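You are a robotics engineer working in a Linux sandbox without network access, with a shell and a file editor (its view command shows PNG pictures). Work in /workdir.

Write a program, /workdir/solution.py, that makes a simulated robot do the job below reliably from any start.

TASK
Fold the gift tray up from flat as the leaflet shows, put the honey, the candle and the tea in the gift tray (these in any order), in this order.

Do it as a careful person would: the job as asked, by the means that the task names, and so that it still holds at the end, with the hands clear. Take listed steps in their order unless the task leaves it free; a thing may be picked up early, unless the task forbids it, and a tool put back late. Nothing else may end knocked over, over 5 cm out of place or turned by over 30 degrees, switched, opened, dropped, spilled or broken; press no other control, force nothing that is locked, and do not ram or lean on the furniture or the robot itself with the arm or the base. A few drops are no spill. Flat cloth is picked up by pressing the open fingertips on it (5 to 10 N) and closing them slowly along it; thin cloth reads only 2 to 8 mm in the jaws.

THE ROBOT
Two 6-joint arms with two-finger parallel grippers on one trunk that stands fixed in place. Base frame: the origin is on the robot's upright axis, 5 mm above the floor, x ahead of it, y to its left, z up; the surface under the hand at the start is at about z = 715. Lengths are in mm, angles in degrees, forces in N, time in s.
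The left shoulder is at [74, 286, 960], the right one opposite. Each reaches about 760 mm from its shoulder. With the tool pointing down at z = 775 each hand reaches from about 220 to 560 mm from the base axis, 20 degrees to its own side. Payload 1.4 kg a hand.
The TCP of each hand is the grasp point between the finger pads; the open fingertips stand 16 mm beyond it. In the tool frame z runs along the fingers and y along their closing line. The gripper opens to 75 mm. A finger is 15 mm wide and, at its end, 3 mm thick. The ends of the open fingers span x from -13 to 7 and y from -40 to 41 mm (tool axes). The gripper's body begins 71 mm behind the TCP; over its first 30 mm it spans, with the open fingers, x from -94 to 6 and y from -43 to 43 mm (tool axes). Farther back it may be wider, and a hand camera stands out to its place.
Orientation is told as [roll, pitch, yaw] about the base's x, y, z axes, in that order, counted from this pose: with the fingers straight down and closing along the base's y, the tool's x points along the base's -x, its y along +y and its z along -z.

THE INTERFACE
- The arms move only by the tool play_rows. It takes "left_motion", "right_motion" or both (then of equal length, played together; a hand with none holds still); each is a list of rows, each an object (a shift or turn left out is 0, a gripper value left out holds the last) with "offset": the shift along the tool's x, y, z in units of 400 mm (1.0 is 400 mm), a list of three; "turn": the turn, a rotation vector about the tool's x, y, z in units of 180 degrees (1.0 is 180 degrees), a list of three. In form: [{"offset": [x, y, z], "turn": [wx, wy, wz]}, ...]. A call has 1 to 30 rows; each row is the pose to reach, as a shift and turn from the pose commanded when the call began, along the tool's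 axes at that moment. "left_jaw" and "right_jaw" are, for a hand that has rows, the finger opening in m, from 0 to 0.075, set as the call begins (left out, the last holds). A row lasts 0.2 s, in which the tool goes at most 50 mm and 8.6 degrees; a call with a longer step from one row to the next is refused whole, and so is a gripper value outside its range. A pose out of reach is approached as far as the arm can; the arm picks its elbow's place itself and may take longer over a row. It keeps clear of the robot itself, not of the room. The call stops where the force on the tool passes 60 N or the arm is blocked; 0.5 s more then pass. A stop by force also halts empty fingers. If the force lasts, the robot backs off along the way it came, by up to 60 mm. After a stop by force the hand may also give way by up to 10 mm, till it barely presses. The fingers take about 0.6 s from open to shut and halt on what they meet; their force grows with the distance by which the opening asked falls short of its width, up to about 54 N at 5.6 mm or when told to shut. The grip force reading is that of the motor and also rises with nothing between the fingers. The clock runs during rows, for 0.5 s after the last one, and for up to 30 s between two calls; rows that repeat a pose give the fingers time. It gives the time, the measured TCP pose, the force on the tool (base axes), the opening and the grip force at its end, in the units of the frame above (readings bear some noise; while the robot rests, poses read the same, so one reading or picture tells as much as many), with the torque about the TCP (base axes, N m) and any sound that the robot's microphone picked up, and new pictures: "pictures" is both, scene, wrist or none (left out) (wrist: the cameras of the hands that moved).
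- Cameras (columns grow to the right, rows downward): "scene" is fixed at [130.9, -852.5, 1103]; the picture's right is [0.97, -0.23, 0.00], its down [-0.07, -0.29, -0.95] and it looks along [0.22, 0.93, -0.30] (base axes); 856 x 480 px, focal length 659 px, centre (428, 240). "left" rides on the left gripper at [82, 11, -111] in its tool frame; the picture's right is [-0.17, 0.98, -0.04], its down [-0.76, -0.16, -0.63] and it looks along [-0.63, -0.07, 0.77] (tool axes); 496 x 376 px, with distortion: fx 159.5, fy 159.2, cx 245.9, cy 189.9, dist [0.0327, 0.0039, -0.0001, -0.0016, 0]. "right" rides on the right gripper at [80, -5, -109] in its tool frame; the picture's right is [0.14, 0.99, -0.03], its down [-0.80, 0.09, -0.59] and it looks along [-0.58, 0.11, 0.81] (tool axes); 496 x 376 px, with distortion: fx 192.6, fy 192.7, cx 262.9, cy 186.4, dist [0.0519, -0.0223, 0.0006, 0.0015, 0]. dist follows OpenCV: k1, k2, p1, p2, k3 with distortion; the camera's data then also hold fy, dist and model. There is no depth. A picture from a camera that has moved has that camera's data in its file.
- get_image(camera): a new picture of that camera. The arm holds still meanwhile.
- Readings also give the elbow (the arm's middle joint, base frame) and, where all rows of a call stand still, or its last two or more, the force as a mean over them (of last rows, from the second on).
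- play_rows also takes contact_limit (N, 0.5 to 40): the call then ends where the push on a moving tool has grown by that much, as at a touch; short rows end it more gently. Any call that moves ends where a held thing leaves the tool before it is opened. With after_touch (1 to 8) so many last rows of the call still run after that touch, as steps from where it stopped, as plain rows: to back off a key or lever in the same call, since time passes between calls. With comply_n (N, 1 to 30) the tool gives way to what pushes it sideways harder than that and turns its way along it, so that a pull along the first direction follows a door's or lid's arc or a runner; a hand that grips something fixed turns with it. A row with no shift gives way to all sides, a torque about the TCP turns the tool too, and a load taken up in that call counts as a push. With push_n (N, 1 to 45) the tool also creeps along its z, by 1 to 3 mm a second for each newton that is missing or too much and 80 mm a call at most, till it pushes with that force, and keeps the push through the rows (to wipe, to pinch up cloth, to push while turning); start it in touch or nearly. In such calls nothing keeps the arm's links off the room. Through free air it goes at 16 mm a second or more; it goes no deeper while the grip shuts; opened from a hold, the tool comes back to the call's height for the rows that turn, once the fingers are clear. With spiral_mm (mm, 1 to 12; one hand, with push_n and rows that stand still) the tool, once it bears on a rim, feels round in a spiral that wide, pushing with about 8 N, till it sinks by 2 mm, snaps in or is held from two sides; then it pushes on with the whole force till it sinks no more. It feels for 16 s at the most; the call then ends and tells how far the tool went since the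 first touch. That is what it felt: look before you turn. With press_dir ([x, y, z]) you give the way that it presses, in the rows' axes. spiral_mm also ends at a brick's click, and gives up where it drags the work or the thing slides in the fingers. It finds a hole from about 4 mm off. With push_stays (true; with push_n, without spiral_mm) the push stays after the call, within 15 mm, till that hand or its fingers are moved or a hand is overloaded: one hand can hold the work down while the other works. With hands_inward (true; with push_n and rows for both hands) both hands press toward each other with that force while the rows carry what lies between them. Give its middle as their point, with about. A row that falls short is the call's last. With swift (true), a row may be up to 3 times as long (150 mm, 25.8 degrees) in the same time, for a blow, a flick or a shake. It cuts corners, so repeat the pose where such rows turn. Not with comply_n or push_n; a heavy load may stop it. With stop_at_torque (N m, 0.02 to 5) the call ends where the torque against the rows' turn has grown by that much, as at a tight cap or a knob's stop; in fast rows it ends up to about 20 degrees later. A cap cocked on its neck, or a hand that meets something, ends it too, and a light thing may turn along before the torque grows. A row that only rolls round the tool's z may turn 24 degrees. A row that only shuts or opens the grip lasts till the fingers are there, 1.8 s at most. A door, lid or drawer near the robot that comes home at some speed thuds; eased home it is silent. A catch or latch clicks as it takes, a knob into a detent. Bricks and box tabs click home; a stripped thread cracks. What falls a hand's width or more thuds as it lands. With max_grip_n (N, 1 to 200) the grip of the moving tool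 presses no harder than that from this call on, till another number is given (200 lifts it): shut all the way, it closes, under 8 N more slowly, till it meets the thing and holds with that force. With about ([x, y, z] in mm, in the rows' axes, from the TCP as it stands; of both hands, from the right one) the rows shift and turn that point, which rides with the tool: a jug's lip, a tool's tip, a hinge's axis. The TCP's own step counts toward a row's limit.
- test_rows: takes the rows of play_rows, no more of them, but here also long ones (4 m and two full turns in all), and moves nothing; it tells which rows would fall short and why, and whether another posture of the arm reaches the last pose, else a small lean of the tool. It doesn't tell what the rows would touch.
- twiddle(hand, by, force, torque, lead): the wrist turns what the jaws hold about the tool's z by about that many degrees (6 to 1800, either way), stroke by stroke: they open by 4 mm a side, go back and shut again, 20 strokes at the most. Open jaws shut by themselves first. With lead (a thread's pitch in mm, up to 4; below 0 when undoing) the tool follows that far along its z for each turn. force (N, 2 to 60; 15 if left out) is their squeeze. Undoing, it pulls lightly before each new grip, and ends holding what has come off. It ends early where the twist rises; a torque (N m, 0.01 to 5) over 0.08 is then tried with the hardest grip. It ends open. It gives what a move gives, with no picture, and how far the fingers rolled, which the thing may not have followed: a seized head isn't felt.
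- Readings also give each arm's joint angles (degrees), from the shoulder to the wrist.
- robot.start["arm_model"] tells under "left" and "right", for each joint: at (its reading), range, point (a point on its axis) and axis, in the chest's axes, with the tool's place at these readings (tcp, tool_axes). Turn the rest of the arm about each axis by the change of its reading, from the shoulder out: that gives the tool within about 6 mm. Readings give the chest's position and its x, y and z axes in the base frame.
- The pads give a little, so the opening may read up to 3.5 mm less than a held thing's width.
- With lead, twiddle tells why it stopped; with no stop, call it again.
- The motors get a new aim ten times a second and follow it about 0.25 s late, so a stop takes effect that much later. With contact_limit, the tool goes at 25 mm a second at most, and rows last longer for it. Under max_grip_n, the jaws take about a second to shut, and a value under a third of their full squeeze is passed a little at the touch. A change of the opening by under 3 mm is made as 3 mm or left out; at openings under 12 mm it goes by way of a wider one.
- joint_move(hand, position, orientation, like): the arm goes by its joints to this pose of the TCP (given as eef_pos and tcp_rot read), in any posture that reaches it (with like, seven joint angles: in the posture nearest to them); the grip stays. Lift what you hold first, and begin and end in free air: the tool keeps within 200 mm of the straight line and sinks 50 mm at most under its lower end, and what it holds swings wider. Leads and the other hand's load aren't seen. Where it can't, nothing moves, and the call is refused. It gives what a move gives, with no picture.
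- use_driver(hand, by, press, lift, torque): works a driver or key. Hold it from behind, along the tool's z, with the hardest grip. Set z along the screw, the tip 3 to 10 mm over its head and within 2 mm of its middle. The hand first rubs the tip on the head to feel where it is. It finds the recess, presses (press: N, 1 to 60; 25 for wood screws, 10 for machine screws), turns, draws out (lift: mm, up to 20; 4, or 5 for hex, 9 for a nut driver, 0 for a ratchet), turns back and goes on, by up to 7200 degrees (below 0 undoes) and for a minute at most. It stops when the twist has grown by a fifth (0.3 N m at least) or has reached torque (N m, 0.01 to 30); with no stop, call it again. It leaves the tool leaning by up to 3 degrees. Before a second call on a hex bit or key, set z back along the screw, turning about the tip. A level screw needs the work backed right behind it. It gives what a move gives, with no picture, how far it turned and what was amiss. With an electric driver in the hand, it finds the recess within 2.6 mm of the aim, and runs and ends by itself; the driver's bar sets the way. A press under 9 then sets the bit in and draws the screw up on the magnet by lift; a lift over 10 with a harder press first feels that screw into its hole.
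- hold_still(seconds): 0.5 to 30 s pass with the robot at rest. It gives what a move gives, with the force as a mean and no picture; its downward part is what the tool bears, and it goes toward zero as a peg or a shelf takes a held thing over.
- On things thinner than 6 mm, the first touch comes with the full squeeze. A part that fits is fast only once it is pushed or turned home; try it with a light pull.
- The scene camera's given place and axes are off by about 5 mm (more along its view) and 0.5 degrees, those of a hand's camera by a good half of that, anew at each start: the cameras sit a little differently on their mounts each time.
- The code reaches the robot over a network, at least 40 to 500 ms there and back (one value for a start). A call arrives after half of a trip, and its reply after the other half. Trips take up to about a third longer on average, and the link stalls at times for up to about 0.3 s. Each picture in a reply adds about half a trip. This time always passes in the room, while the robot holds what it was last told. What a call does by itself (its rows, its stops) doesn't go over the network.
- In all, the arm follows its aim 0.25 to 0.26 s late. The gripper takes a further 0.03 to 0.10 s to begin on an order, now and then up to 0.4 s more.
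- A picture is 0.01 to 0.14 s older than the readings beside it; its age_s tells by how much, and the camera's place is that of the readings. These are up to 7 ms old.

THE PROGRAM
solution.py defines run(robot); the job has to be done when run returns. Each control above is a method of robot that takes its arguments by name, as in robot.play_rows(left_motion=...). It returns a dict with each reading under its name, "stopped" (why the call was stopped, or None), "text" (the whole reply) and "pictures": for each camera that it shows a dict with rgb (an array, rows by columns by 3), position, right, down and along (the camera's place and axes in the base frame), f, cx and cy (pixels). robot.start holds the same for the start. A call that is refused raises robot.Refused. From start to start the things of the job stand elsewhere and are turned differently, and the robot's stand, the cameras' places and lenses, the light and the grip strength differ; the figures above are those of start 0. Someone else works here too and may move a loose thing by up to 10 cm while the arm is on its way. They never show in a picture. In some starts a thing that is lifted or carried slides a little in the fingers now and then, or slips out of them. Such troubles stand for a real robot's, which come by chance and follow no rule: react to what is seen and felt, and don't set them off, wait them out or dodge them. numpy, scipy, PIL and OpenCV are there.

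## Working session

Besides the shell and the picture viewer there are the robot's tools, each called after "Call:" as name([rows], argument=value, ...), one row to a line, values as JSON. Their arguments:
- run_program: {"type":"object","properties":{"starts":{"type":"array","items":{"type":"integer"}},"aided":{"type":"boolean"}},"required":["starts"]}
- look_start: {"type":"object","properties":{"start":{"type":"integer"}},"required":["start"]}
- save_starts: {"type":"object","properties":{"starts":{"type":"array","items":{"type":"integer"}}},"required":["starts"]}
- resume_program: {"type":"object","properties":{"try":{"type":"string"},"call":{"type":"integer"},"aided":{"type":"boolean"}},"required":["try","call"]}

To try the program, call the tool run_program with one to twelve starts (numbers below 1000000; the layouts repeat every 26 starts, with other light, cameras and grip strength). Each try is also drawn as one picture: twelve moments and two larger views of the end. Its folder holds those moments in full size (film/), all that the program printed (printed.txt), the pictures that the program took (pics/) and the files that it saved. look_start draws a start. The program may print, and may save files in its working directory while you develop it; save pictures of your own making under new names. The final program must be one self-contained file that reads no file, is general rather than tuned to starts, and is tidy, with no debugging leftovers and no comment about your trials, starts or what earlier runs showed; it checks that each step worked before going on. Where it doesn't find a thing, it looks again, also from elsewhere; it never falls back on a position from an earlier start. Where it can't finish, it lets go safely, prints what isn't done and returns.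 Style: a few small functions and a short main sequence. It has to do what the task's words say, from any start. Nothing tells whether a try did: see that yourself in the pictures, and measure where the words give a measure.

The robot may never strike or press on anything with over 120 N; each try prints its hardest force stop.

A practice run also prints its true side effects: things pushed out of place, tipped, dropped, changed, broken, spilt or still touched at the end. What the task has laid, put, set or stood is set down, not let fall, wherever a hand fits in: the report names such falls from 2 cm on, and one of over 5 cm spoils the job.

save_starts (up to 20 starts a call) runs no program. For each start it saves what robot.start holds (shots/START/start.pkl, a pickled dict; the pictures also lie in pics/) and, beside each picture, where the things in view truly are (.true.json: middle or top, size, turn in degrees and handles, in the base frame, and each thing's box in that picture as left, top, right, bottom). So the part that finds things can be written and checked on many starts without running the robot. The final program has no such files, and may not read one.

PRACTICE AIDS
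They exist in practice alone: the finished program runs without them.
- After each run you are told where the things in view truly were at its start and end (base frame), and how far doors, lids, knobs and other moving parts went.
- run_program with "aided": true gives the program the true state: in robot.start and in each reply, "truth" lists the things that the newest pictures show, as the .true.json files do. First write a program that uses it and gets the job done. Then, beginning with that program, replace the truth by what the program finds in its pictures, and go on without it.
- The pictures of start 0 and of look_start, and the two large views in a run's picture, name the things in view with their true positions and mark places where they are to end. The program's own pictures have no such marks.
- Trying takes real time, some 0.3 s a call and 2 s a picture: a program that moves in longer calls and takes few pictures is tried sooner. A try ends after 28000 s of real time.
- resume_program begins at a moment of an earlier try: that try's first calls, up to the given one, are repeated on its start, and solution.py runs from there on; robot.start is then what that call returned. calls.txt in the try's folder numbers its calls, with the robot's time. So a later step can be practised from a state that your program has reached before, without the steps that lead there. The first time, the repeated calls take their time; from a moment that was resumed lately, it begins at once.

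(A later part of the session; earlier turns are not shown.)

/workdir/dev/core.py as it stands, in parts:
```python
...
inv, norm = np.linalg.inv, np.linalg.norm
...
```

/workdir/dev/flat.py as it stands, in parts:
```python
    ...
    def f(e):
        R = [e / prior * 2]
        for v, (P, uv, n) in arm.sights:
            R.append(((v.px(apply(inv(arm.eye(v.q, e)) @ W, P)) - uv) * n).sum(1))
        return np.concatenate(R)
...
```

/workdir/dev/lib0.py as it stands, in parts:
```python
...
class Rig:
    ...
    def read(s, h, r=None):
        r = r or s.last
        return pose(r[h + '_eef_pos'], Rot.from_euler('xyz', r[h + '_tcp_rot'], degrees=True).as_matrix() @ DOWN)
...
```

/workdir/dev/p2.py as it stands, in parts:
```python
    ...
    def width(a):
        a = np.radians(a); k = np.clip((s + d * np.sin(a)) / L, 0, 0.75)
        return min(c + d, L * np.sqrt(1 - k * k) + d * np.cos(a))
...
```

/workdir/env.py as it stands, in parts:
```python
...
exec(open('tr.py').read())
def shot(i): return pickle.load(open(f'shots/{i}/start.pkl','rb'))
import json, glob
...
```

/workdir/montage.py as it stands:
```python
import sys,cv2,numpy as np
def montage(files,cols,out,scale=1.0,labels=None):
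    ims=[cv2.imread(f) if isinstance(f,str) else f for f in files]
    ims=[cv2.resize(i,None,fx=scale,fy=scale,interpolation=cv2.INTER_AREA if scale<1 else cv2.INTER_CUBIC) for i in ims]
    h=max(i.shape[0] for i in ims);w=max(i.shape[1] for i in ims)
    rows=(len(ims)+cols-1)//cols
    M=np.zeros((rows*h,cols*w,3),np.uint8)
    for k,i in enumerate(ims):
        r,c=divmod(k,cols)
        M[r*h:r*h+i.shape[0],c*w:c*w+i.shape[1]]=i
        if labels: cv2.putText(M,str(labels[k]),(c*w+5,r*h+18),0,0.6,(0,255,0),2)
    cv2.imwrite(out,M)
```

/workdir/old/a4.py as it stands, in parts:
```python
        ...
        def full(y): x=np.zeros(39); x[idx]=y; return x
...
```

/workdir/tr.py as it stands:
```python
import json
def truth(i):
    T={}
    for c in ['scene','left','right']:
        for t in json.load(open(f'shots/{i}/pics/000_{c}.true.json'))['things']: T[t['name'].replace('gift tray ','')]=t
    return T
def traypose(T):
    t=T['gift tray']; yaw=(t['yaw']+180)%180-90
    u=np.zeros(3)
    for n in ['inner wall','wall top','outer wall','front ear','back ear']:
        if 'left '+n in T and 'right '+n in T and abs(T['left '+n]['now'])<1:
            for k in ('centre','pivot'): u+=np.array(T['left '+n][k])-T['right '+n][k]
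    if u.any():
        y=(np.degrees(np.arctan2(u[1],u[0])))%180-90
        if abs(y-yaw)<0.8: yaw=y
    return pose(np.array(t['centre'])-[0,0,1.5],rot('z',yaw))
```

View /workdir/m1.png

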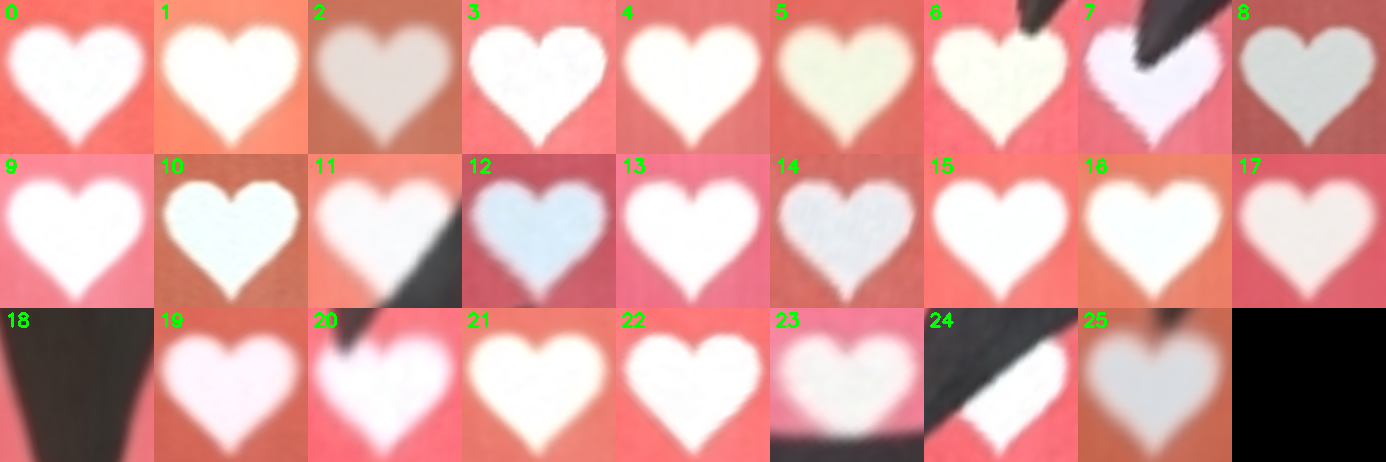

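```bash
cd /workdir && cat > src/1_geometry.py <<'E'
"""Fold the gift tray up from flat, then stand the honey, the candle and the tea in it.

Lengths are in mm, angles in degrees and forces in N. A pose is a 4 x 4 matrix in the base frame.
"""
from functools import partial
from itertools import product

import cv2
import numpy as np
from numpy.linalg import inv, norm
from scipy.optimize import least_squares
from scipy.spatial.transform import Rotation


class Setback(Exception):
    """A step did not go as planned: look again and try it anew."""


# ---------------------------------------------------------------- geometry

UP = np.array([0.0, 0.0, 1.0])
FINGERS_DOWN = np.diag([-1.0, 1.0, -1.0])


def sin(angle):
    return np.sin(np.radians(angle))


def cos(angle):
    return np.cos(np.radians(angle))


def bearing(v):
    return np.degrees(np.arctan2(v[1], v[0]))


def pose(shift=(0, 0, 0), turn=(0, 0, 0)):
    """The pose with this origin and this rotation vector."""
    T = np.eye(4)
    T[:3, :3], T[:3, 3] = cv2.Rodrigues(np.radians(np.array(turn, float)))[0], shift
    return T


def twist(x):
    return pose(x[:3], x[3:6])


def rotvec(T):
    return np.degrees(Rotation.from_matrix(T[:3, :3]).as_rotvec())


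def apply(T, points):
    return np.asarray(points, float) @ T[:3, :3].T + T[:3, 3]


def raised(T, height):
    return pose((0, 0, height)) @ T


def distance(A, B):
    return norm(A[:3, 3] - B[:3, 3])


def blend(A, B, s):
    step = inv(A) @ B
    return A @ pose(s * step[:3, 3], s * rotvec(step))


def steps(A, B, mm, degrees):
    return max(1, int(np.ceil(max(distance(A, B) / mm, norm(rotvec(inv(A) @ B)) / degrees))))


def hand(tip, heading, lean=(0, 0)):
    """Fingers down at tip, their sloping side towards heading, the wrist leaning by (x, y) degrees."""
    T = pose(tip, (-lean[1], lean[0], 0)) @ pose(turn=(0, 0, heading))
    T[:3, :3] = T[:3, :3] @ FINGERS_DOWN
    return T


E
cat > src/2_arm.py <<'E'
# ---------------------------------------------------------------- the arms

JOINTS = [0, 1, 3, 4, 5, 6]
STIFFNESS = np.radians([80e3, 80e3, 80e3, 40e3, 10e3, 10e3])  # of the motors, N mm a degree
FLEX = np.array([0.12, 0.11, 0.09, 0.1, 0.37, 0.45]) / 1000  # beyond the motors, degrees a N mm
TIP = pose((1, 0, 16))
# Balls that fill a finger (x, z, radius) and the palm, wrist and camera (x, y, z, radius), from the fingertips.
FINGER = np.array([(4, -2, 2), (3, -14, 2.5), (3, -28, 3.3), (0, -42, 6), (-3, -56, 9), (-6, -70, 12), (-5, -2, 2),
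                   (-15, -14, 2.5), (-26, -28, 3.3), (-36, -42, 5), (-50, -56, 6), (-70, -68, 7), (-88, -74, 7)])
PALM = np.array([(x, y, -92, 12) for x in (-85, -58, -32, -5) for y in (-31, 0, 31)]
                + [(-45, 0, z, 31) for z in (-130, -158, -186)] + [(50, 0, -118, 10), (95, 0, -132, 22)])


def forward(side, q):
    """The TCP's pose, the joints' axes and a point on each of them."""
    links = [((60, 300 * side, 960), (0, 0, -side)), ((20.1, 0, 0), (0, 1, 0)), ((0, 0, 264), (0, 1, 0)),
             ((-60, 0, 245), (0, 1, 0)), ((0, 0, 74.4), (-side, 0, 0)), ((0, 0, 0), (0, 0, -side))]
    T, axes, points = np.eye(4), [], []
    for (offset, axis), angle in zip(links, q - np.array([0, 0, 0, 0, 90, 0])):
        T = T @ pose(offset, np.multiply(axis, angle))
        axes.append(T[:3, :3] @ axis)
        points.append(T[:3, 3])
    return T @ pose((44, 0, 166)), np.array(axes), np.array(points)


def inverse(side, T):
    """The joint angles for a pose of the TCP; out of reach, the elbow comes out straight."""
    wrist = apply(T, (-44, 0, -166)) - (60, 300 * side, 960)
    R = pose(turn=(0, 0, -bearing(wrist))) @ T
    pitch = bearing((R[2, 2], R[0, 2])) % 360
    r, z = norm(wrist[:2]) - 20.1 - 74.4 * sin(pitch), wrist[2] - 74.4 * cos(pitch)
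    upper, fore = 264, np.hypot(60, 245)
    bend = np.degrees(np.arccos(np.clip((r * r + z * z - upper ** 2 - fore ** 2) / (2 * upper * fore), -1, 1)))
    shoulder = bearing((z, r)) - bearing((upper + fore * cos(bend), fore * sin(bend)))
    elbow = bend + bearing((245, 60))
    return np.array([-side * bearing(wrist), shoulder, elbow, pitch - shoulder - elbow,
                     90 + side * bearing((norm(R[1, :2]), R[1, 2])), -side * bearing((R[1, 1], R[1, 0]))])


def fingers(width):
    x, z, r = FINGER.T
    return np.vstack([np.c_[x, side * (width / 2 + r), z, r] for side in (1, -1)])


class Key:
    """A pose on a stroke, with the opening there and the push (force, moment) that the fingertips exert.

    jaw is the opening asked for, if less than width. With rest=0 the move flows on into the next key.
    """

    def __init__(self, T, width=0, push=(0, 0, 0), jaw=None, grip=200, rest=1, speed=60, exact=False):
        self.T, self.width, self.push = T, width, np.r_[push, 0.0, 0.0, 0.0][:6]
        self.jaw, self.grip = width if jaw is None else jaw, grip
        self.rest, self.speed, self.exact = rest, speed, exact


class Arm:
    """One soft arm: takes true fingertip poses and allows for its joints' errors, sag and friction."""

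    def __init__(self, robot, name):
        self.robot, self.name, self.side = robot, name, 1 if name == "left" else -1
        self.foot = pose((60, 300 * self.side, 920))
        self.limits = np.array(robot.start["arm_model"][name]["range"])[JOINTS]
        self.limits[2, 0] = 25
        self.error = np.zeros(18)  # of the joints' zeros, the foot's pose and the camera's pose
        self.clicks = 0
        self.note(robot.start)
        self.take_up()
        self.mount = inv(self.reading @ TIP) @ camera_pose(robot.start["pictures"][name])

    def note(self, reply):
        turn = Rotation.from_euler("xyz", reply[self.name + "_tcp_rot"], degrees=True).as_rotvec()
        self.reading = pose(reply[self.name + "_eef_pos"], np.degrees(turn)) @ hand((0, 0, 0), 0)
        self.q = inverse(self.side, self.reading)
        self.width = reply[self.name + "_gripper_width"]
        self.clicks += reply.get("text", "").count("click")
        self.reply = reply

    def take_up(self):
        """Take the pose that is read for the one commanded."""
        self.sent, self.goal, self.motor = self.reading, self.q, self.q
        self.sense, self.trim, self.push = np.zeros(6), np.zeros(6), np.zeros(6)

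    def anchor(self):
        """In free air, command the pose that is read, so that later rows start from a known pose."""
        reply = self.robot.joint_move(hand=self.name, position=self.reply[self.name + "_eef_pos"],
                                      orientation=self.reply[self.name + "_tcp_rot"],
                                      like=self.reply[self.name + "_joint angles"])
        self.take_up()
        self.note(reply)

    def torque(self, q, push, point=TIP):
        T, axes, points = forward(self.side, q)
        return np.cross(axes, (T @ point)[:3, 3] - points) @ push[:3] + axes @ push[3:]

    def sag(self, q):
        return FLEX * self.torque(q, np.array([0, 0, -15, 0, 0, 0]), pose((-35, 0, -130)))

    def stance(self, error):
        return self.foot @ twist(error[6:12]) @ inv(self.foot)

    def tip(self, q, error=None):
        """Where the fingertips truly are when the joints read q."""
        error = self.error if error is None else error
        return self.stance(error) @ forward(self.side, q + error[:6] + self.sag(q))[0] @ TIP

    def eye(self, q, error):
        return self.tip(q, error) @ self.mount @ twist(error[12:])

    def posture(self, T):
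        """The true joint angles with the fingertips at T."""
        return inverse(self.side, inv(self.stance(self.error)) @ T @ inv(TIP))

    def joints(self, T):
        q = self.posture(T) - self.error[:6]
        return q - self.sag(q)

    def margin(self, T):
        q = self.posture(T) - self.error[:6]
        return min((q - self.limits[:, 0]).min(), (self.limits[:, 1] - q).min())

    def target(self):
        return self.tip(self.goal)

    def here(self):
        return self.tip(self.q - FLEX * self.torque(self.q, self.push))

    def balls(self, T, width):
        """Balls that fill the fingers, palm, camera, wrist and forearm, in that order."""
        _, axes, points = forward(self.side, self.posture(T))
        body = np.vstack([fingers(width), PALM])
        body[:, :3] = apply(T, body[:, :3])
        motor = [(*(points[4] + self.side * axes[4] * s), 31) for s in (40, 72)]
        return np.vstack([body, motor, np.c_[np.linspace(points[3], points[2], 6), np.full(6, 38)]])

    def command(self, q, push):
        """The TCP pose to ask for, so that the joints come to rest at q under this push."""
        torque = self.torque(q, push)
        motor = q + FLEX * torque
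        self.sense = np.clip(self.sense + (motor - self.motor) / 0.1, -1, 1)
        self.goal, self.push, self.motor = q, push, motor
        points = forward(self.side, q)[2]
        friction = np.array([0.4, norm((points[4] - points[1])[:2]) / 300, 0.8, 0.7, 0.62, 0.62])
        return forward(self.side, motor + self.sense * friction + self.trim + torque / STIFFNESS)[0]

    def play(self, track, jaw=None, grip=None):
        """Go through a list of (joint angles, push), one row or more for each."""
        poses = [self.sent]
        for q, push in track:
            A, B = poses[-1], self.command(q, push)
            n = steps(A, B, 48, 8.3)
            poses += [blend(A, B, (i + 1) / n) for i in range(n)]
        for i in range(1, len(poses), 30):
            shifts = inv(self.sent) @ np.array(poses[i:i + 30])
            call = {self.name + "_motion": [{"offset": (T[:3, 3] / 400).tolist(), "turn": (rotvec(T) / 180).tolist()}
                                            for T in shifts]}
            if jaw is not None:
                call.update({self.name + "_jaw": float(np.clip(jaw, 0, 75)) / 1000, "max_grip_n": grip})
            self.note(self.robot.play_rows(**call))
            self.sent = poses[i:i + 30][-1]
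            if self.reply["stopped"] or "out of reach" in self.reply["text"]:
                self.take_up()
                raise Setback(self.reply["stopped"] or "the %s arm fell short of a pose" % self.name)

    def follow(self, keys):
        """Move through the keys in straight lines."""
        track, T, push = [], self.target(), self.push
        for key in keys:
            n = steps(T, key.T, key.speed / 5, min(key.speed / 12, 7))
            for i in range(1, n + key.rest + 1):
                load = min(1, i / min(3, n + key.rest))
                track.append((self.joints(blend(T, key.T, min(1, i / n))), push + load * (key.push - push)))
            T, push = key.T, key.push
            if key.rest:
                self.play(track, key.jaw, key.grip)
                track = []
            if key.exact:
                self.settle()

    def settle(self):
        """Work off what friction has left between the goal and the reading."""
        for _ in range(3):
            if distance(self.here(), self.target()) > 1.2:
                miss = self.motor - self.q
                short = miss * self.sense > 0
                self.trim = np.clip(self.trim + np.where(short, miss, 0), -1, 1)
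                self.sense = np.where(~short & (np.abs(miss) > 0.1), 0.8 * np.sign(miss), self.sense)
                self.play([(self.goal, self.push)] * 2)


E
cat > src/3_model.py <<'E'
# ---------------------------------------------------------------- the things

def crease(angle, reach, z=0):
    """A hinge's frame: y along the crease, the panel lying towards -x."""
    return pose(turn=(0, 0, angle)) @ pose((-reach, 0, z))


class Panel:
    """A piece of the blank: the panel it hangs on, its hinge, its outline and which of its edges are cut."""

    def __init__(self, parent, hinge, outline, cuts):
        self.parent, self.hinge = parent, hinge
        self.corners = np.array([(x, y, z) for x, y in outline for z in (-1.5, 1.5)])
        self.cuts = []
        for i in cuts:
            face = self.corners[2 * i:2 * i + 4]
            normal = np.cross(face[2] - face[0], UP)
            self.cuts.append((face, normal * np.sign(normal @ (face[0] - self.corners.mean(0)))))


def blank():
    """The panels round the base; the tray's x points to the back wall and its y to the left end."""
    def strip(length, near, far):
        return [(0, near), (-length, far), (-length, -far), (0, -near)]

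    ear = np.array([(0, 51.8), (-38, 48.8), (-63.4, 35.5), (-63.4, 5), (0, 2)])
    panels = {wall + " wall": Panel(None, crease(angle, 66.5, 1.5), strip(53.5, 100, 100), [1])
              for wall, angle in (("front", 0), ("back", 180))}
    for end, s in ENDS.items():
        panels[end + " front ear"] = Panel("front wall", crease(-90 * s, 100), ear * (1, -s), [0, 1, 2])
        panels[end + " back ear"] = Panel("back wall", crease(90 * s, 100), ear * (1, s), [0, 1, 2])
        panels[end + " outer"] = Panel(None, crease(-90 * s, 103.3, 1.5), strip(53, 67.5, 67.5), [0, 2])
        panels[end + " top"] = Panel(end + " outer", crease(0, 53), strip(6.9, 64, 64), [])
        panels[end + " inner"] = Panel(end + " top", crease(0, 6.9), strip(52.2, 64, 61.5), [0, 1, 2])
    return panels


ENDS = {"left": 1, "right": -1}
PANELS = blank()
BASE = np.array(list(product((-66.5, 66.5), (-103.3, 103.3), (3,))))
SLOT = np.array(list(product((21, 49), (95, 99.5), (3,))))
HALF_HEART = np.array([(x, y, 3) for x, y in [(13.5, 0), (18.1, 5.4), (20.3, 10), (20.4, 16), (16.5, 23.7),
                                              (11.6, 26.9), (5.9, 27.9), (-2, 25.3), (-10.4, 18.4), (-28.3, 0)]])


def family(name):
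    """A panel and all that hang on it."""
    return [name] + [m for n, panel in PANELS.items() if panel.parent == name for m in family(n)]


class Solid:
    """A box about the origin of T; radius rounds it out sideways, so that a thin one is a cylinder."""

    def __init__(self, T, half, radius=0):
        self.T, self.half, self.radius = T, np.array(half, float), radius

    def gap(self, balls):
        def outside(d):
            return norm(np.maximum(d, 0), axis=1) + np.minimum(d.max(1), 0)

        d = np.abs((balls[:, :3] - self.T[:3, 3]) @ self.T[:3, :3]) - self.half
        return (outside(np.c_[outside(d[:, :2]) - self.radius, d[:, 2]]) - balls[:, 3]).min()

    def corners(self):
        angles = np.arange(9, 360, 18)
        ring = np.c_[cos(angles), sin(angles), 0 * angles]
        ring = ring * self.radius + np.sign(ring) * self.half
        return apply(self.T, np.vstack([ring + UP * self.half, ring - UP * self.half]))


def box_round(T, points):
    return Solid(T @ pose((points.min(0) + points.max(0)) / 2), np.ptp(points, axis=0) / 2)


TRUNK = Solid(pose((-14, 0, 812)), (186, 425, 33))


class Tray:
    """The pose of the base and the angle of each crease. facing tells which way round the printed heart lies."""

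    def __init__(self, T, angles=None, facing=1):
        self.T, self.angles, self.facing = T, angles or dict.fromkeys(PANELS, 0.0), facing

    def moved(self, T):
        return Tray(T, dict(self.angles), self.facing)

    def bent(self, angles):
        return Tray(self.T, {**self.angles, **angles}, self.facing)

    def hinge(self, name):
        return self.frame(PANELS[name].parent) @ PANELS[name].hinge

    def frame(self, name):
        return self.T if name is None else self.hinge(name) @ pose(turn=(0, self.angles[name], 0))

    def corners(self):
        return np.vstack([apply(self.frame(name), panel.corners) for name, panel in PANELS.items()])

    def solids(self, skip=(), above=8):
        frames = [(self.frame(name), panel.corners) for name, panel in PANELS.items() if name not in skip]
        return [box_round(T, P) for T, P in frames if apply(T, P)[:, 2].max() > self.T[2, 3] + above]

    def shapes(self, eye):
        """(convex patch, how red it is) as seen from eye, from the lowest to the highest."""
        shapes = [(BASE, 1)] + [(HALF_HEART * (self.facing, s, 1), 0) for s in (1, -1)]
        shapes += [(SLOT * (a, b, 1), 0.3) for a, b in product((1, -1), repeat=2)]
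        shapes = [(apply(self.T, P), value) for P, value in shapes]
        frames = [(self.frame(name), panel) for name, panel in PANELS.items()]
        for T, panel in sorted(frames, key=lambda f: apply(f[0], f[1].corners)[:, 2].max()):
            shapes.append((apply(T, panel.corners), 1))
            seen_from = (eye - T[:3, 3]) @ T[:3, :3]
            shapes += [(apply(T, face), 0) for face, normal in panel.cuts if normal @ (seen_from - face[0]) > 0]
        return shapes


E
python3 - <<'E'
import pickle
s=pickle.load(open('/workdir/shots/0/start.pkl','rb')); print([k for k in s]); print(s['pictures']['left'].keys()); print(type(s['left_eef_pos']), s['text'][-300:])
E
```

```text
['stopped', 'text', 'time', 'left_eef_pos', 'left_tcp_rot', 'left_force', 'left_torque', 'left_gripper_width', 'left_gripper_force', 'left_joint angles', 'left_elbow', 'right_eef_pos', 'right_tcp_rot', 'right_force', 'right_torque', 'right_gripper_width', 'right_gripper_force', 'right_joint angles', 'right_elbow', 'chest position', 'chest axes', 'pictures', 'arm_model']
dict_keys(['position', 'right', 'down', 'along', 'f', 'cx', 'cy', 'fy', 'dist', 'model', 'age_s', 'rgb'])
<class 'list'> ce: [0.0, -0.8, 0.8]
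right_torque: [0.02, 0.01, 0.01]
right_gripper_width: 75.0
right_gripper_force: 0.0
right_joint angles: [9.5, 4.9, 0.0, 106.9, 68.4, 89.5, 9.1]
right_elbow: [102.1, -293.2, 1223.1]
chest position: [-0.0, 0.1, 960.2]
chest axes: [[1.0, 0.0, 0.0], [0.0, 1.0, 0.0], [0.0, 0.0, 1.0]]
```

```bash
cd /workdir && cat > src/4_vision.py <<'E'
# ---------------------------------------------------------------- seeing

CELL = 5
GRID = np.dstack(np.mgrid[50:900:CELL, -700:700:CELL])


def camera_pose(picture):
    T = pose(picture["position"])
    T[:3, :3] = Rotation.from_matrix(np.transpose([picture[k] for k in ("right", "down", "along")])).as_matrix()
    return T


def blur(image, sigma):
    return cv2.GaussianBlur(np.float32(image), (0, 0), sigma)


def ramp(value, low, high):
    return np.clip((value - low) / (high - low), 0, 1)


class View:
    """An undistorted picture, sorted by colour against the table round the point near. covers hide parts of it."""

    def __init__(self, picture, T, near, covers):
        self.T = T
        self.K = np.array([[picture["f"], 0, picture["cx"] - 0.5],
                           [0, picture.get("fy", picture["f"]), picture["cy"] - 0.5], [0, 0, 1]])
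        rgb = np.float32(picture["rgb"])
        rgb = cv2.undistort(np.dstack([rgb, np.ones_like(rgb[..., 0])]), self.K, np.float64(picture.get("dist", [0] * 5)))
        self.size = np.array(rgb.shape[1::-1])
        self.hidden = np.maximum(rgb[..., 3] < 0.99, self.draw([(P, 1) for P in covers]))
        self.sort_colours(rgb[..., :3], self.draw([(Solid(pose(near), (0, 0, 0), 330).corners(), 1)]) > self.hidden)

    def sort_colours(self, rgb, top):
        r, g, b = cv2.split(rgb)
        top = top | (top.sum() < 2000)
        dark = top & (r < np.percentile(r[top], 40)) & (r < 2 * g)
        r, g, b = cv2.split(rgb * np.float32(65 / np.median(rgb[dark | (dark.sum() < 100)] + 1, axis=0)))
        red = r - g - 0.7 * np.maximum(g - b, 0)
        card = top & (red >= np.percentile(red[top], 97))
        red /= r + 80
        self.red = ramp(red / max(0.12, np.median(red[card])), 0.2, 0.85)
        self.yellow = ramp((np.minimum(g, 1.2 * r) - b) / (g + 80), 0.2, 0.36)
        self.green = ramp((g - np.maximum(r, b)) / (g + 80), 0.05, 0.12) * (1 - self.yellow)
        self.bright = ramp(np.minimum(g, 1.3 * b), 100, 140)

    def pixels(self, P):
        return (P / np.maximum(P[..., 2:], 1)) @ self.K[:2].T

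    def draw(self, shapes, scale=1):
        """Paint (convex body, value) pairs as the camera would see them, at 1 / scale of its size."""
        size, M = self.size // scale, inv(self.T)
        canvas = np.zeros(3 * size[::-1], np.uint8)
        for points, value in shapes:
            P = apply(M, points)
            if P[:, 2].min() < 5:
                a, b = P[P[:, 2] >= 5][:, None], P[P[:, 2] < 5]
                P = np.vstack([a[:, 0], *(a + (b - a) * (a[..., 2:] - 5) / (a[..., 2:] - b[:, 2:]))])
            if len(P):
                corners = np.int32((self.pixels(P) + 0.5) * 24 / scale - 3.5)
                cv2.fillConvexPoly(canvas, cv2.convexHull(corners), int(255 * value), shift=3)
        return cv2.resize(canvas, size.tolist(), interpolation=cv2.INTER_AREA) / np.float32(255)

    def overhead(self, image, z):
        """The image laid out on the level z of the grid, and where that is in sight."""
        P = apply(inv(self.T), np.dstack([GRID, np.full(GRID.shape[:2], z)]))
        seen = np.float32(np.dstack([image * (1 - self.hidden), 1 - self.hidden]))
        return cv2.remap(seen, np.float32(np.clip(self.pixels(P), -9, 9999)), None, cv2.INTER_LINEAR)


class Evidence:
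    """What a view says about where a thing shows: not where it is hidden, nor where look-alikes are."""

    def __init__(self, view, seen, hidden=(), alike=()):
        self.view = view
        low = seen * (1 - view.hidden) * (1 - view.draw([(P, 1) for P in alike]))
        high = np.maximum(seen, np.maximum(view.hidden, view.draw([(P, 1) for P in hidden])))
        self.bounds = {s: [blur(cv2.resize(np.float32(b), (view.size // s).tolist(), interpolation=cv2.INTER_AREA), 1)
                           for b in (low, high)] for s in (1, 2, 4, 8)}

    def miss(self, shapes, scale):
        drawn = blur(self.view.draw(shapes, scale), 1)
        return (drawn - np.clip(drawn, *self.bounds[scale])).ravel()


def refine(miss, spread, scales):
    """The changes (mm or degrees, expected within spread) that make miss(changes, scale) least, coarse to fine."""
    x, prior = np.zeros(len(spread)), 6 / np.square(spread)
    for scale in scales:
        for _ in range(6):
            J = np.array([miss(x + d, scale) - miss(x - d, scale) for d in np.eye(len(x)) * scale / 2]) / scale
            step = np.linalg.solve(J @ J.T + np.diag(prior), J @ miss(x, scale) + prior * x)
            x -= step
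            if np.abs(step).max() < 0.25 * scale:
                break
    return x


def tray_miss(evidence, tray, scale):
    return evidence.miss(tray.shapes(evidence.view.T[:3, 3]), scale)


def best_tray(evidence, trays, scale):
    return min(trays, key=lambda tray: norm(tray_miss(evidence, tray, scale)))


def fit_tray(evidence, tray, spread, names=(), scales=(4, 2, 1)):
    """Fit the tray's pose and the named creases."""
    def changed(x):
        return tray.moved(tray.T @ twist(x)).bent({n: tray.angles[n] + d for n, d in zip(names, x[6:])})

    return changed(refine(lambda x, s: tray_miss(evidence, changed(x), s), np.r_[spread, [15] * len(names)], scales))


def seek_tray(evidence, tray, reach, swivel):
    """The tray's likeliest place within this shift and turn."""
    shifts, turns = np.arange(-reach, reach + 1, 30), np.arange(-swivel, swivel + 1, 15)
    return best_tray(evidence, (tray.moved(tray.T @ pose((x, y, 0), (0, 0, a)))
                                for x, y, a in product(shifts, shifts, turns)), 8)


def misfit(evidence, shapes):
    """The share of a thing's image and its near surround that disagrees with the picture."""
    drawn = evidence.view.draw(shapes, 2)
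    in_sight = 1 - cv2.resize(np.float32(evidence.view.hidden), drawn.shape[::-1])
    return np.square(evidence.miss(shapes, 2))[blur(drawn, 3).ravel() > 0.02].sum() / (1 + (drawn * in_sight).sum())


def level(T):
    return pose(T[:3, 3], (0, 0, bearing(T[:3, 0])))


def mean_map(views, colour, heights):
    """How much of the colour the views show, on average, over each cell of the grid."""
    total = sum(view.overhead(colour(view), z) for view in views for z in heights) / len(heights)
    return total[..., 0] / (total[..., 1] + 0.5)


def find_leaflet(views, tray):
    """The leaflet as a slab that leans back from its foot, the bright edge behind the tray."""
    z = tray.T[2, 3]
    paper = mean_map(views, lambda v: np.maximum(v.bright, v.red) * (1 - v.draw([(tray.corners(), 1)])), [z])
    found = []
    for angle in range(-60, 61, 2):
        F = pose(tray.T[:3, 3], (0, 0, angle))
        P = apply(F, np.stack(np.mgrid[90:330:CELL, -550:550:CELL, 0:1], -1)[:, :, 0])
        turned = cv2.remap(np.float32(paper), np.float32(P[..., 1::-1] - GRID[0, 0, ::-1]) / CELL, None, cv2.INTER_LINEAR)
        strip, side = cv2.blur(turned, (420 // CELL, 3)), cv2.blur(turned, (5, 9))
        ends = np.roll(side, 39, 1) + np.roll(side, -39, 1) - np.roll(side, 46, 1) - np.roll(side, -46, 1)
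        score = (np.roll(strip, -2, 0) - np.roll(strip, 2, 0) + 0.2 * np.roll(ends, -5, 0))[4:-6, 50:-50]
        found.append((score.max(), angle, *P[4:-6, 50:-50].reshape(-1, 3)[score.argmax()]))
    _, angle, *foot = max(found)
    return Solid(pose(foot, (0, 0, angle)) @ pose(turn=(0, 36.7, 0)) @ pose((10, 0, 150)), (10, 215, 150))


E
cat > env2.py <<'E'
import glob, json, pickle, sys, time, os
for f in sorted(glob.glob('/workdir/src/[1-8]_*.py')): exec(compile(open(f).read(), f, 'exec'))
np.set_printoptions(precision=1, suppress=True, linewidth=220)
from montage import montage
def rot(a,d): return np.eye(3)['xyz'.index(a)]*d
exec(open('tr.py').read())
def shot(i): return pickle.load(open(f'shots/{i}/start.pkl','rb'))
class Fake:
    def __init__(s, start): s.start = start
def overlay(view, picture, shapes):
    im = cv2.undistort(np.ascontiguousarray(picture['rgb'][..., ::-1]), view.K, np.float64(picture.get('dist', [0]*5)))
    for S, c in shapes:
        m = S if isinstance(S, np.ndarray) else view.draw(S)
        cv2.drawContours(im, cv2.findContours(np.uint8(m > .5), cv2.RETR_LIST, 1)[0], -1, c, 1)
    return im
def colours(v): return np.uint8(np.clip(np.dstack([v.bright, v.green + v.yellow + .3*v.bright, v.red + v.yellow + .3*v.bright]), 0, 1) * 255 * (1 - .6 * v.hidden[..., None]) + 30 * v.hidden[..., None])
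E
cat > c4.py <<'E'
exec(open('env2.py').read())
def hulls(B):
    P = B[:, None, :3] + (B[:, None, 3:] + 2) * np.vstack([np.eye(3), -np.eye(3)])
    return [P[s].reshape(-1, 3) for s in np.s_[:13, 13:26, 26:38, 38:41, 43:45, 45:, 41:43]]
ims=[]; out={}
for i in range(26):
    s=shot(i); T=truth(i); W=traypose(T); t0=time.time()
    arms=[Arm(Fake(s),n) for n in ('left','right')]
    H={a.name:hulls(a.balls(a.here(),a.width)) for a in arms}
    V={}
    for n,a in (('left',arms[0]),('right',arms[1]),('scene',None)):
        V[n]=View(s['pictures'][n], a.eye(a.q,a.error) if a else camera_pose(s['pictures'][n]), (380,0,720), [P for m in H for P in (H[m][:-1] if m==n else H[m])])
    v=V['left']; e=Evidence(v,v.red)
    tr=seek_tray(e,Tray(pose((380,0,720))),210,60)
    tr=fit_tray(e,tr,(40,40,25,5,5,15),scales=(8,4,2))
    tr=best_tray(e,[Tray(tr.T,facing=f) for f in (1,-1)],2)
    tr=fit_tray(e,tr,(40,40,25,5,5,15),scales=(1,))
    print(i,(inv(W)@tr.T)[:3,3],rotvec(inv(W)@tr.T),tr.facing*(1-2*(T['gift tray']['yaw']>0)),'%.3f'%misfit(e,tr.shapes(v.T[:3,3])),'%.1fs'%(time.time()-t0),end=' ')
    v.T=W@inv(tr.T)@v.T; tr.T=W
    r=V['right']; e=Evidence(r,r.red); t2=fit_tray(e,seek_tray(e,tr,60,0),(40,40,25,5,5,15),scales=(8,4,2,1)); m=misfit(e,t2.shapes(r.T[:3,3])); r.T=W@inv(t2.T)@r.T
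    print('%.3f'%m,end=' ')
    L=find_leaflet(list(V.values()),tr)
    print(apply(L.T,(-10,0,0)),round(bearing(L.T[:3,0])),(T['leaflet']['centre'],T['leaflet']['yaw']+90) if 'leaflet' in T else '')
    out[i]=(V,tr,L)
    ims+=[overlay(v,s['pictures']['left'],[(tr.shapes(v.T[:3,3]),(0,255,0)),(v.hidden,(255,0,0)),([(L.corners(),1)],(0,255,255))]),colours(v)]
pickle.dump(out,open('starts.pkl','wb'))
montage(ims[:24],6,'m1.png',.62); montage(ims[24:48],6,'m2.png',.62)
E
python3 c4.py
```

```text
0 [-1.4 -3.6 -3. ] [-1.5  0.1  0.6] 1 0.007 1.5s 0.001 [578.7 126.5 835.8] 12 
1 [-4.   0.5  1.4] [-0.1 -0.2  2.1] 1 0.007 1.5s 0.001 [660.3  17.8 846.8] -12 
2 [-1.9 -5.1 -1. ] [-1.   0.2  2.1] 1 0.003 1.4s 0.014 [630.5  21.2 846.8] 6 
3 [ -4.9 -13.7  -1.4] [-3.1  0.8 -0.7] 1 0.003 1.4s 0.003 [649.9  28.3 841.8] -2 
4 [-13.9  -6.   -4.8] [-0.5  1.5 -1.7] 1 0.002 1.4s 0.009 [676.4 -17.1 838.8] -12 
5 [ -4.3  22.2 -20.4] [2.9 2.  3.4] 1 0.002 1.5s 0.004 [669.4 236.7 848.8] 8 ([670.0, 219.0, 848.0], 6.0)
6 [ 9.2 -6.4 -2.3] [ 0.6 -3.8 -3. ] 1 0.002 1.4s 0.020 [732.6  20.  838.8] 2 
7 [ -8.4   7.4 -19.7] [ 1.6  1.9 -0.6] 1 0.002 1.6s 0.003 [691.6 154.4 846.8] 20 ([701.0, 144.0, 846.0], 14.0)
8 [ -7.7  25.9 -14.5] [ 5.   2.9 -1.5] 1 0.001 1.4s 0.001 [541.1 280.7 848.8] 26 ([545.0, 268.0, 849.0], 27.0)
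9 [ -0.1  -2.9 -11. ] [ 0.   0.2 -1.4] 1 0.002 1.4s 0.005 [675.1  23.4 836.8] -6 
10 [-10.4  22.5 -11.5] [ 2.6 -0.2 -6.8] 1 0.003 1.6s 0.012 [610.4 285.2 837.8] 16 ([604.0, 269.0, 837.0], 15.0)
11 [ -0.1 -32.7  13.1] [-2.6 -3.5 -1. ] 1 0.007 1.5s 0.009 [ 681.  -179.7  844.8] -10 
12 [ 2.1 -9.3 -3.8] [-0.4 -0.1 -1.1] 1 0.002 1.5s 0.005 [750.3  96.2 830.8] 8 
13 [-7.1 -8.5 -1.3] [-0.7 -0.2 -0.5] 1 0.009 1.5s 0.001 [ 725.7 -108.   841.8] -10 
14 [ 9.1 -3.7  0.1] [-0.6 -1.1  0.3] 1 0.004 1.5s 0.003 [636.6   1.8 845.8] 4 
15 [ 1.5 -9.4 -3.7] [-4.   0.5  3.6] 1 0.002 1.4s 0.001 [708.2 -13.7 830.8] -16 
16 [ -0.1 -10.1  -1.3] [-1.7 -0.7  1.3] 1 0.002 1.4s 0.001 [641.   14.4 846.8] 6 
17 [ -9.3   4.6 -10.7] [ 1.5  0.  -3.9] 1 0.002 1.4s 0.258 [608.2 231.7 842.8] 28 ([609.0, 229.0, 843.0], 27.0)
18 [ 8.1 -1.3 -6.6] [-2.6  0.1  2.5] -1 0.017 1.9s 0.010 [ 743.3 -167.   840.8] -14 
19 [ -1.4  -3.6 -13.7] [-0.   1.9  0.9] 1 0.027 2.4s 0.051 [498.  366.1 833.8] 42 ([506.0, 347.0, 834.0], 42.0)
20 [-11.6  13.3 -11.4] [1.2 2.8 0.5] 1 0.004 2.4s 0.002 [ 692.9 -204.9  837.8] -16 
21 [-1.  -5.6 -6.5] [-1.4 -1.  -2.6] 1 0.001 2.2s 0.001 [654.  101.4 844.8] 6 
22 [-0.5 -3.7 -5. ] [0.2 2.1 1.6] 1 0.001 2.2s 0.007 [694.8  78.7 836.8] 10 ([694.0, 55.0, 837.0], 9.0)
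23 [-21.9  -5.7   7.3] [-1.1  2.8 -0.5] 1 0.015 2.3s 0.004 [ 751.5 -141.4  846.8] -16 
24 [ -3.6   9.6 -14.3] [-0.2  3.3  3.7] 1 0.011 2.2s 0.003 [742.1  27.7 849.8] -2 
25 [-12.3  20.   -6.6] [0.4 2.  2.2] 1 0.002 2.2s 0.003 [ 676.1 -139.5  835.8] -6 
```

View /workdir/m2.png

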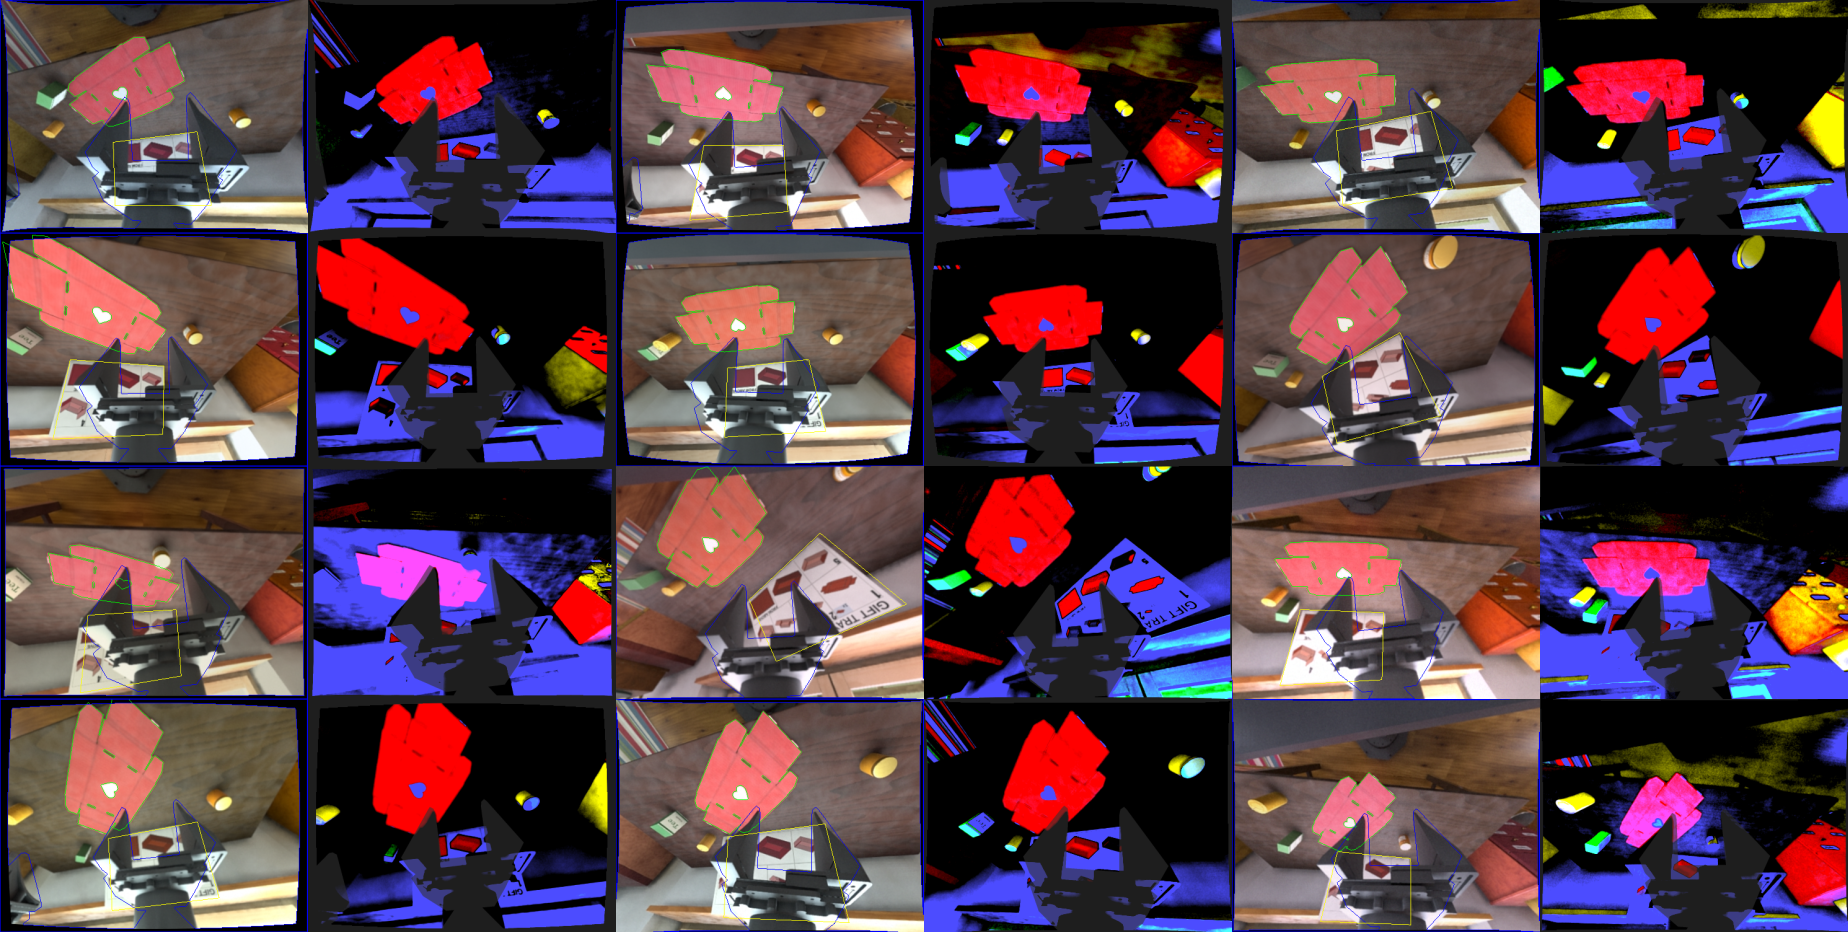

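```bash
cd /workdir && python3 - <<'E'
import re
s=open('src/4_vision.py').read()
a=s.index('class View:'); b=s.index('    def pixels')
s=s[:a]+'''class View:
    """An undistorted picture from the pose T. covers hide parts of it; the patches tops are mostly table and card."""

    def __init__(self, picture, T, covers, tops):
        self.T = T
        self.K = np.array([[picture["f"], 0, picture["cx"] - 0.5],
                           [0, picture.get("fy", picture["f"]), picture["cy"] - 0.5], [0, 0, 1]])
        rgb = np.float32(picture["rgb"])
        rgb = cv2.undistort(np.dstack([rgb, np.ones_like(rgb[..., 0])]), self.K, np.float64(picture.get("dist", [0] * 5)))
        self.rgb, self.size = rgb[..., :3], np.array(rgb.shape[1::-1])
        self.hidden = np.maximum(rgb[..., 3] < 0.99, self.draw([(P, 1) for P in covers]))
        self.sort_colours(tops)

    def sort_colours(self, tops):
        """Balance the colours so that the table is grey, then rate each pixel from 0 to 1 for each colour."""
        def redness(rgb):
            r, g, b = cv2.split(rgb)
            return (r - g - 0.7 * np.maximum(g - b, 0)) / (r + 80)

        top = self.draw([(P, 1) for P in tops]) > self.hidden
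        top |= top.sum() < 2000
        red = redness(self.rgb)
        table = top & (red < max(0.6 * np.percentile(red[top], 90), np.percentile(red[top], 10), 0.17))
        self.balanced = self.rgb * np.float32(65 / (1 + np.median(self.rgb[table], axis=0)))
        r, g, b = cv2.split(self.balanced)
        red = redness(self.balanced)
        self.red = ramp(red / np.median(np.r_[red[top & (red > 0.1)], [0.25] * 200]), 0.2, 0.8)
        self.yellow = ramp((np.minimum(g, 1.2 * r) - b) / (g + 80), 0.2, 0.36)
        self.green = ramp((g - np.maximum(r, b)) / (g + 80), 0.05, 0.12) * (1 - self.yellow)
        self.bright = ramp(np.minimum(g, 1.3 * b), 100, 140)

'''+s[b:]
open('src/4_vision.py','w').write(s)
s=open('c4.py').read()
s=s.replace("(B[:, None, 3:] + 2) * np.vstack([np.eye(3), -np.eye(3)])","(B[:, None, 3:] + 1) * np.array(list(product((1,-1),repeat=3)))")
s=s.replace("(380,0,720), [P for m in H for P in (H[m][:-1] if m==n else H[m])])","[P for m in H for P in (H[m][:-1] if m==n else H[m])], [Solid(pose((380,0,720)),(140,290,0)).corners()])")
s=s.replace("r=V['right'];","[u.sort_colours([Solid(W,(140,290,0)).corners()]) for u in V.values()]; r=V['right'];")
open('c4.py','w').write(s)
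E
python3 c4.py | cut -c1-100 | awk 'NR>16 && NR<21'
cat > c5.py <<'E'
exec(open('env2.py').read())
out=pickle.load(open('starts.pkl','rb')); ims=[]
def item(t,n):
    h=np.array(t['size'])/2; T=pose(t['centre'],(0,0,t['yaw']))
    return Solid(T,h) if n=='tea' else Solid(T,(0,0,h[2]),h[0])
for n,cams in (('honey',('left','scene')),('candle',('right','scene')),('tea',('right','scene'))):
  for c in cams[:1]:
    A=[];B=[]
    for i in range(26):
        v=out[i][0][c]; S=item(truth(i)[n],n); uv=v.pixels(apply(inv(v.T),S.corners())); m=uv.mean(0); r=np.ptp(uv,axis=0).max()*.8
        M=np.array([[r/36,0,m[0]-r],[0,r/36,m[1]-r]])
        f=lambda im:cv2.warpAffine(im,M,(72,72),flags=cv2.WARP_INVERSE_MAP+1)
        A.append(f(np.uint8(np.clip(v.balanced[...,::-1]*1.2,0,255)))); B.append(f(colours(v)))
    ims+=A+B
montage(ims,26,'m1.png')
im=cv2.imread('m1.png'); cv2.imwrite('m1.png',cv2.resize(np.vstack([im[:,:936],im[:,936:]]),None,fx=1.5,fy=1.5))
E
python3 c5.py
```

```text
16 [-0.5 -9.9  0.1] [-1.5 -0.9  1.3] 1 0.002 2.0s 0.002 [640.   24.4 846.8] 6 
17 [-9.4  4.9 -8.6] [ 1.7  0.1 -3.9] 1 0.002 2.1s 0.251 [608.2 231.7 842.8] 28 ([609.0, 229.0, 843.0
18 [ 3.3 -0.4 -0.9] [-2.5 -1.1  2.8] 1 0.007 2.1s 0.008 [ 752.6 -211.3  840.8] -16 
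19 [ 1.1 -0.9 -8.4] [-0.4  2.8  0.8] 1 0.027 2.1s 0.052 [501.3 362.4 833.8] 42 ([506.0, 347.0, 834.0
```

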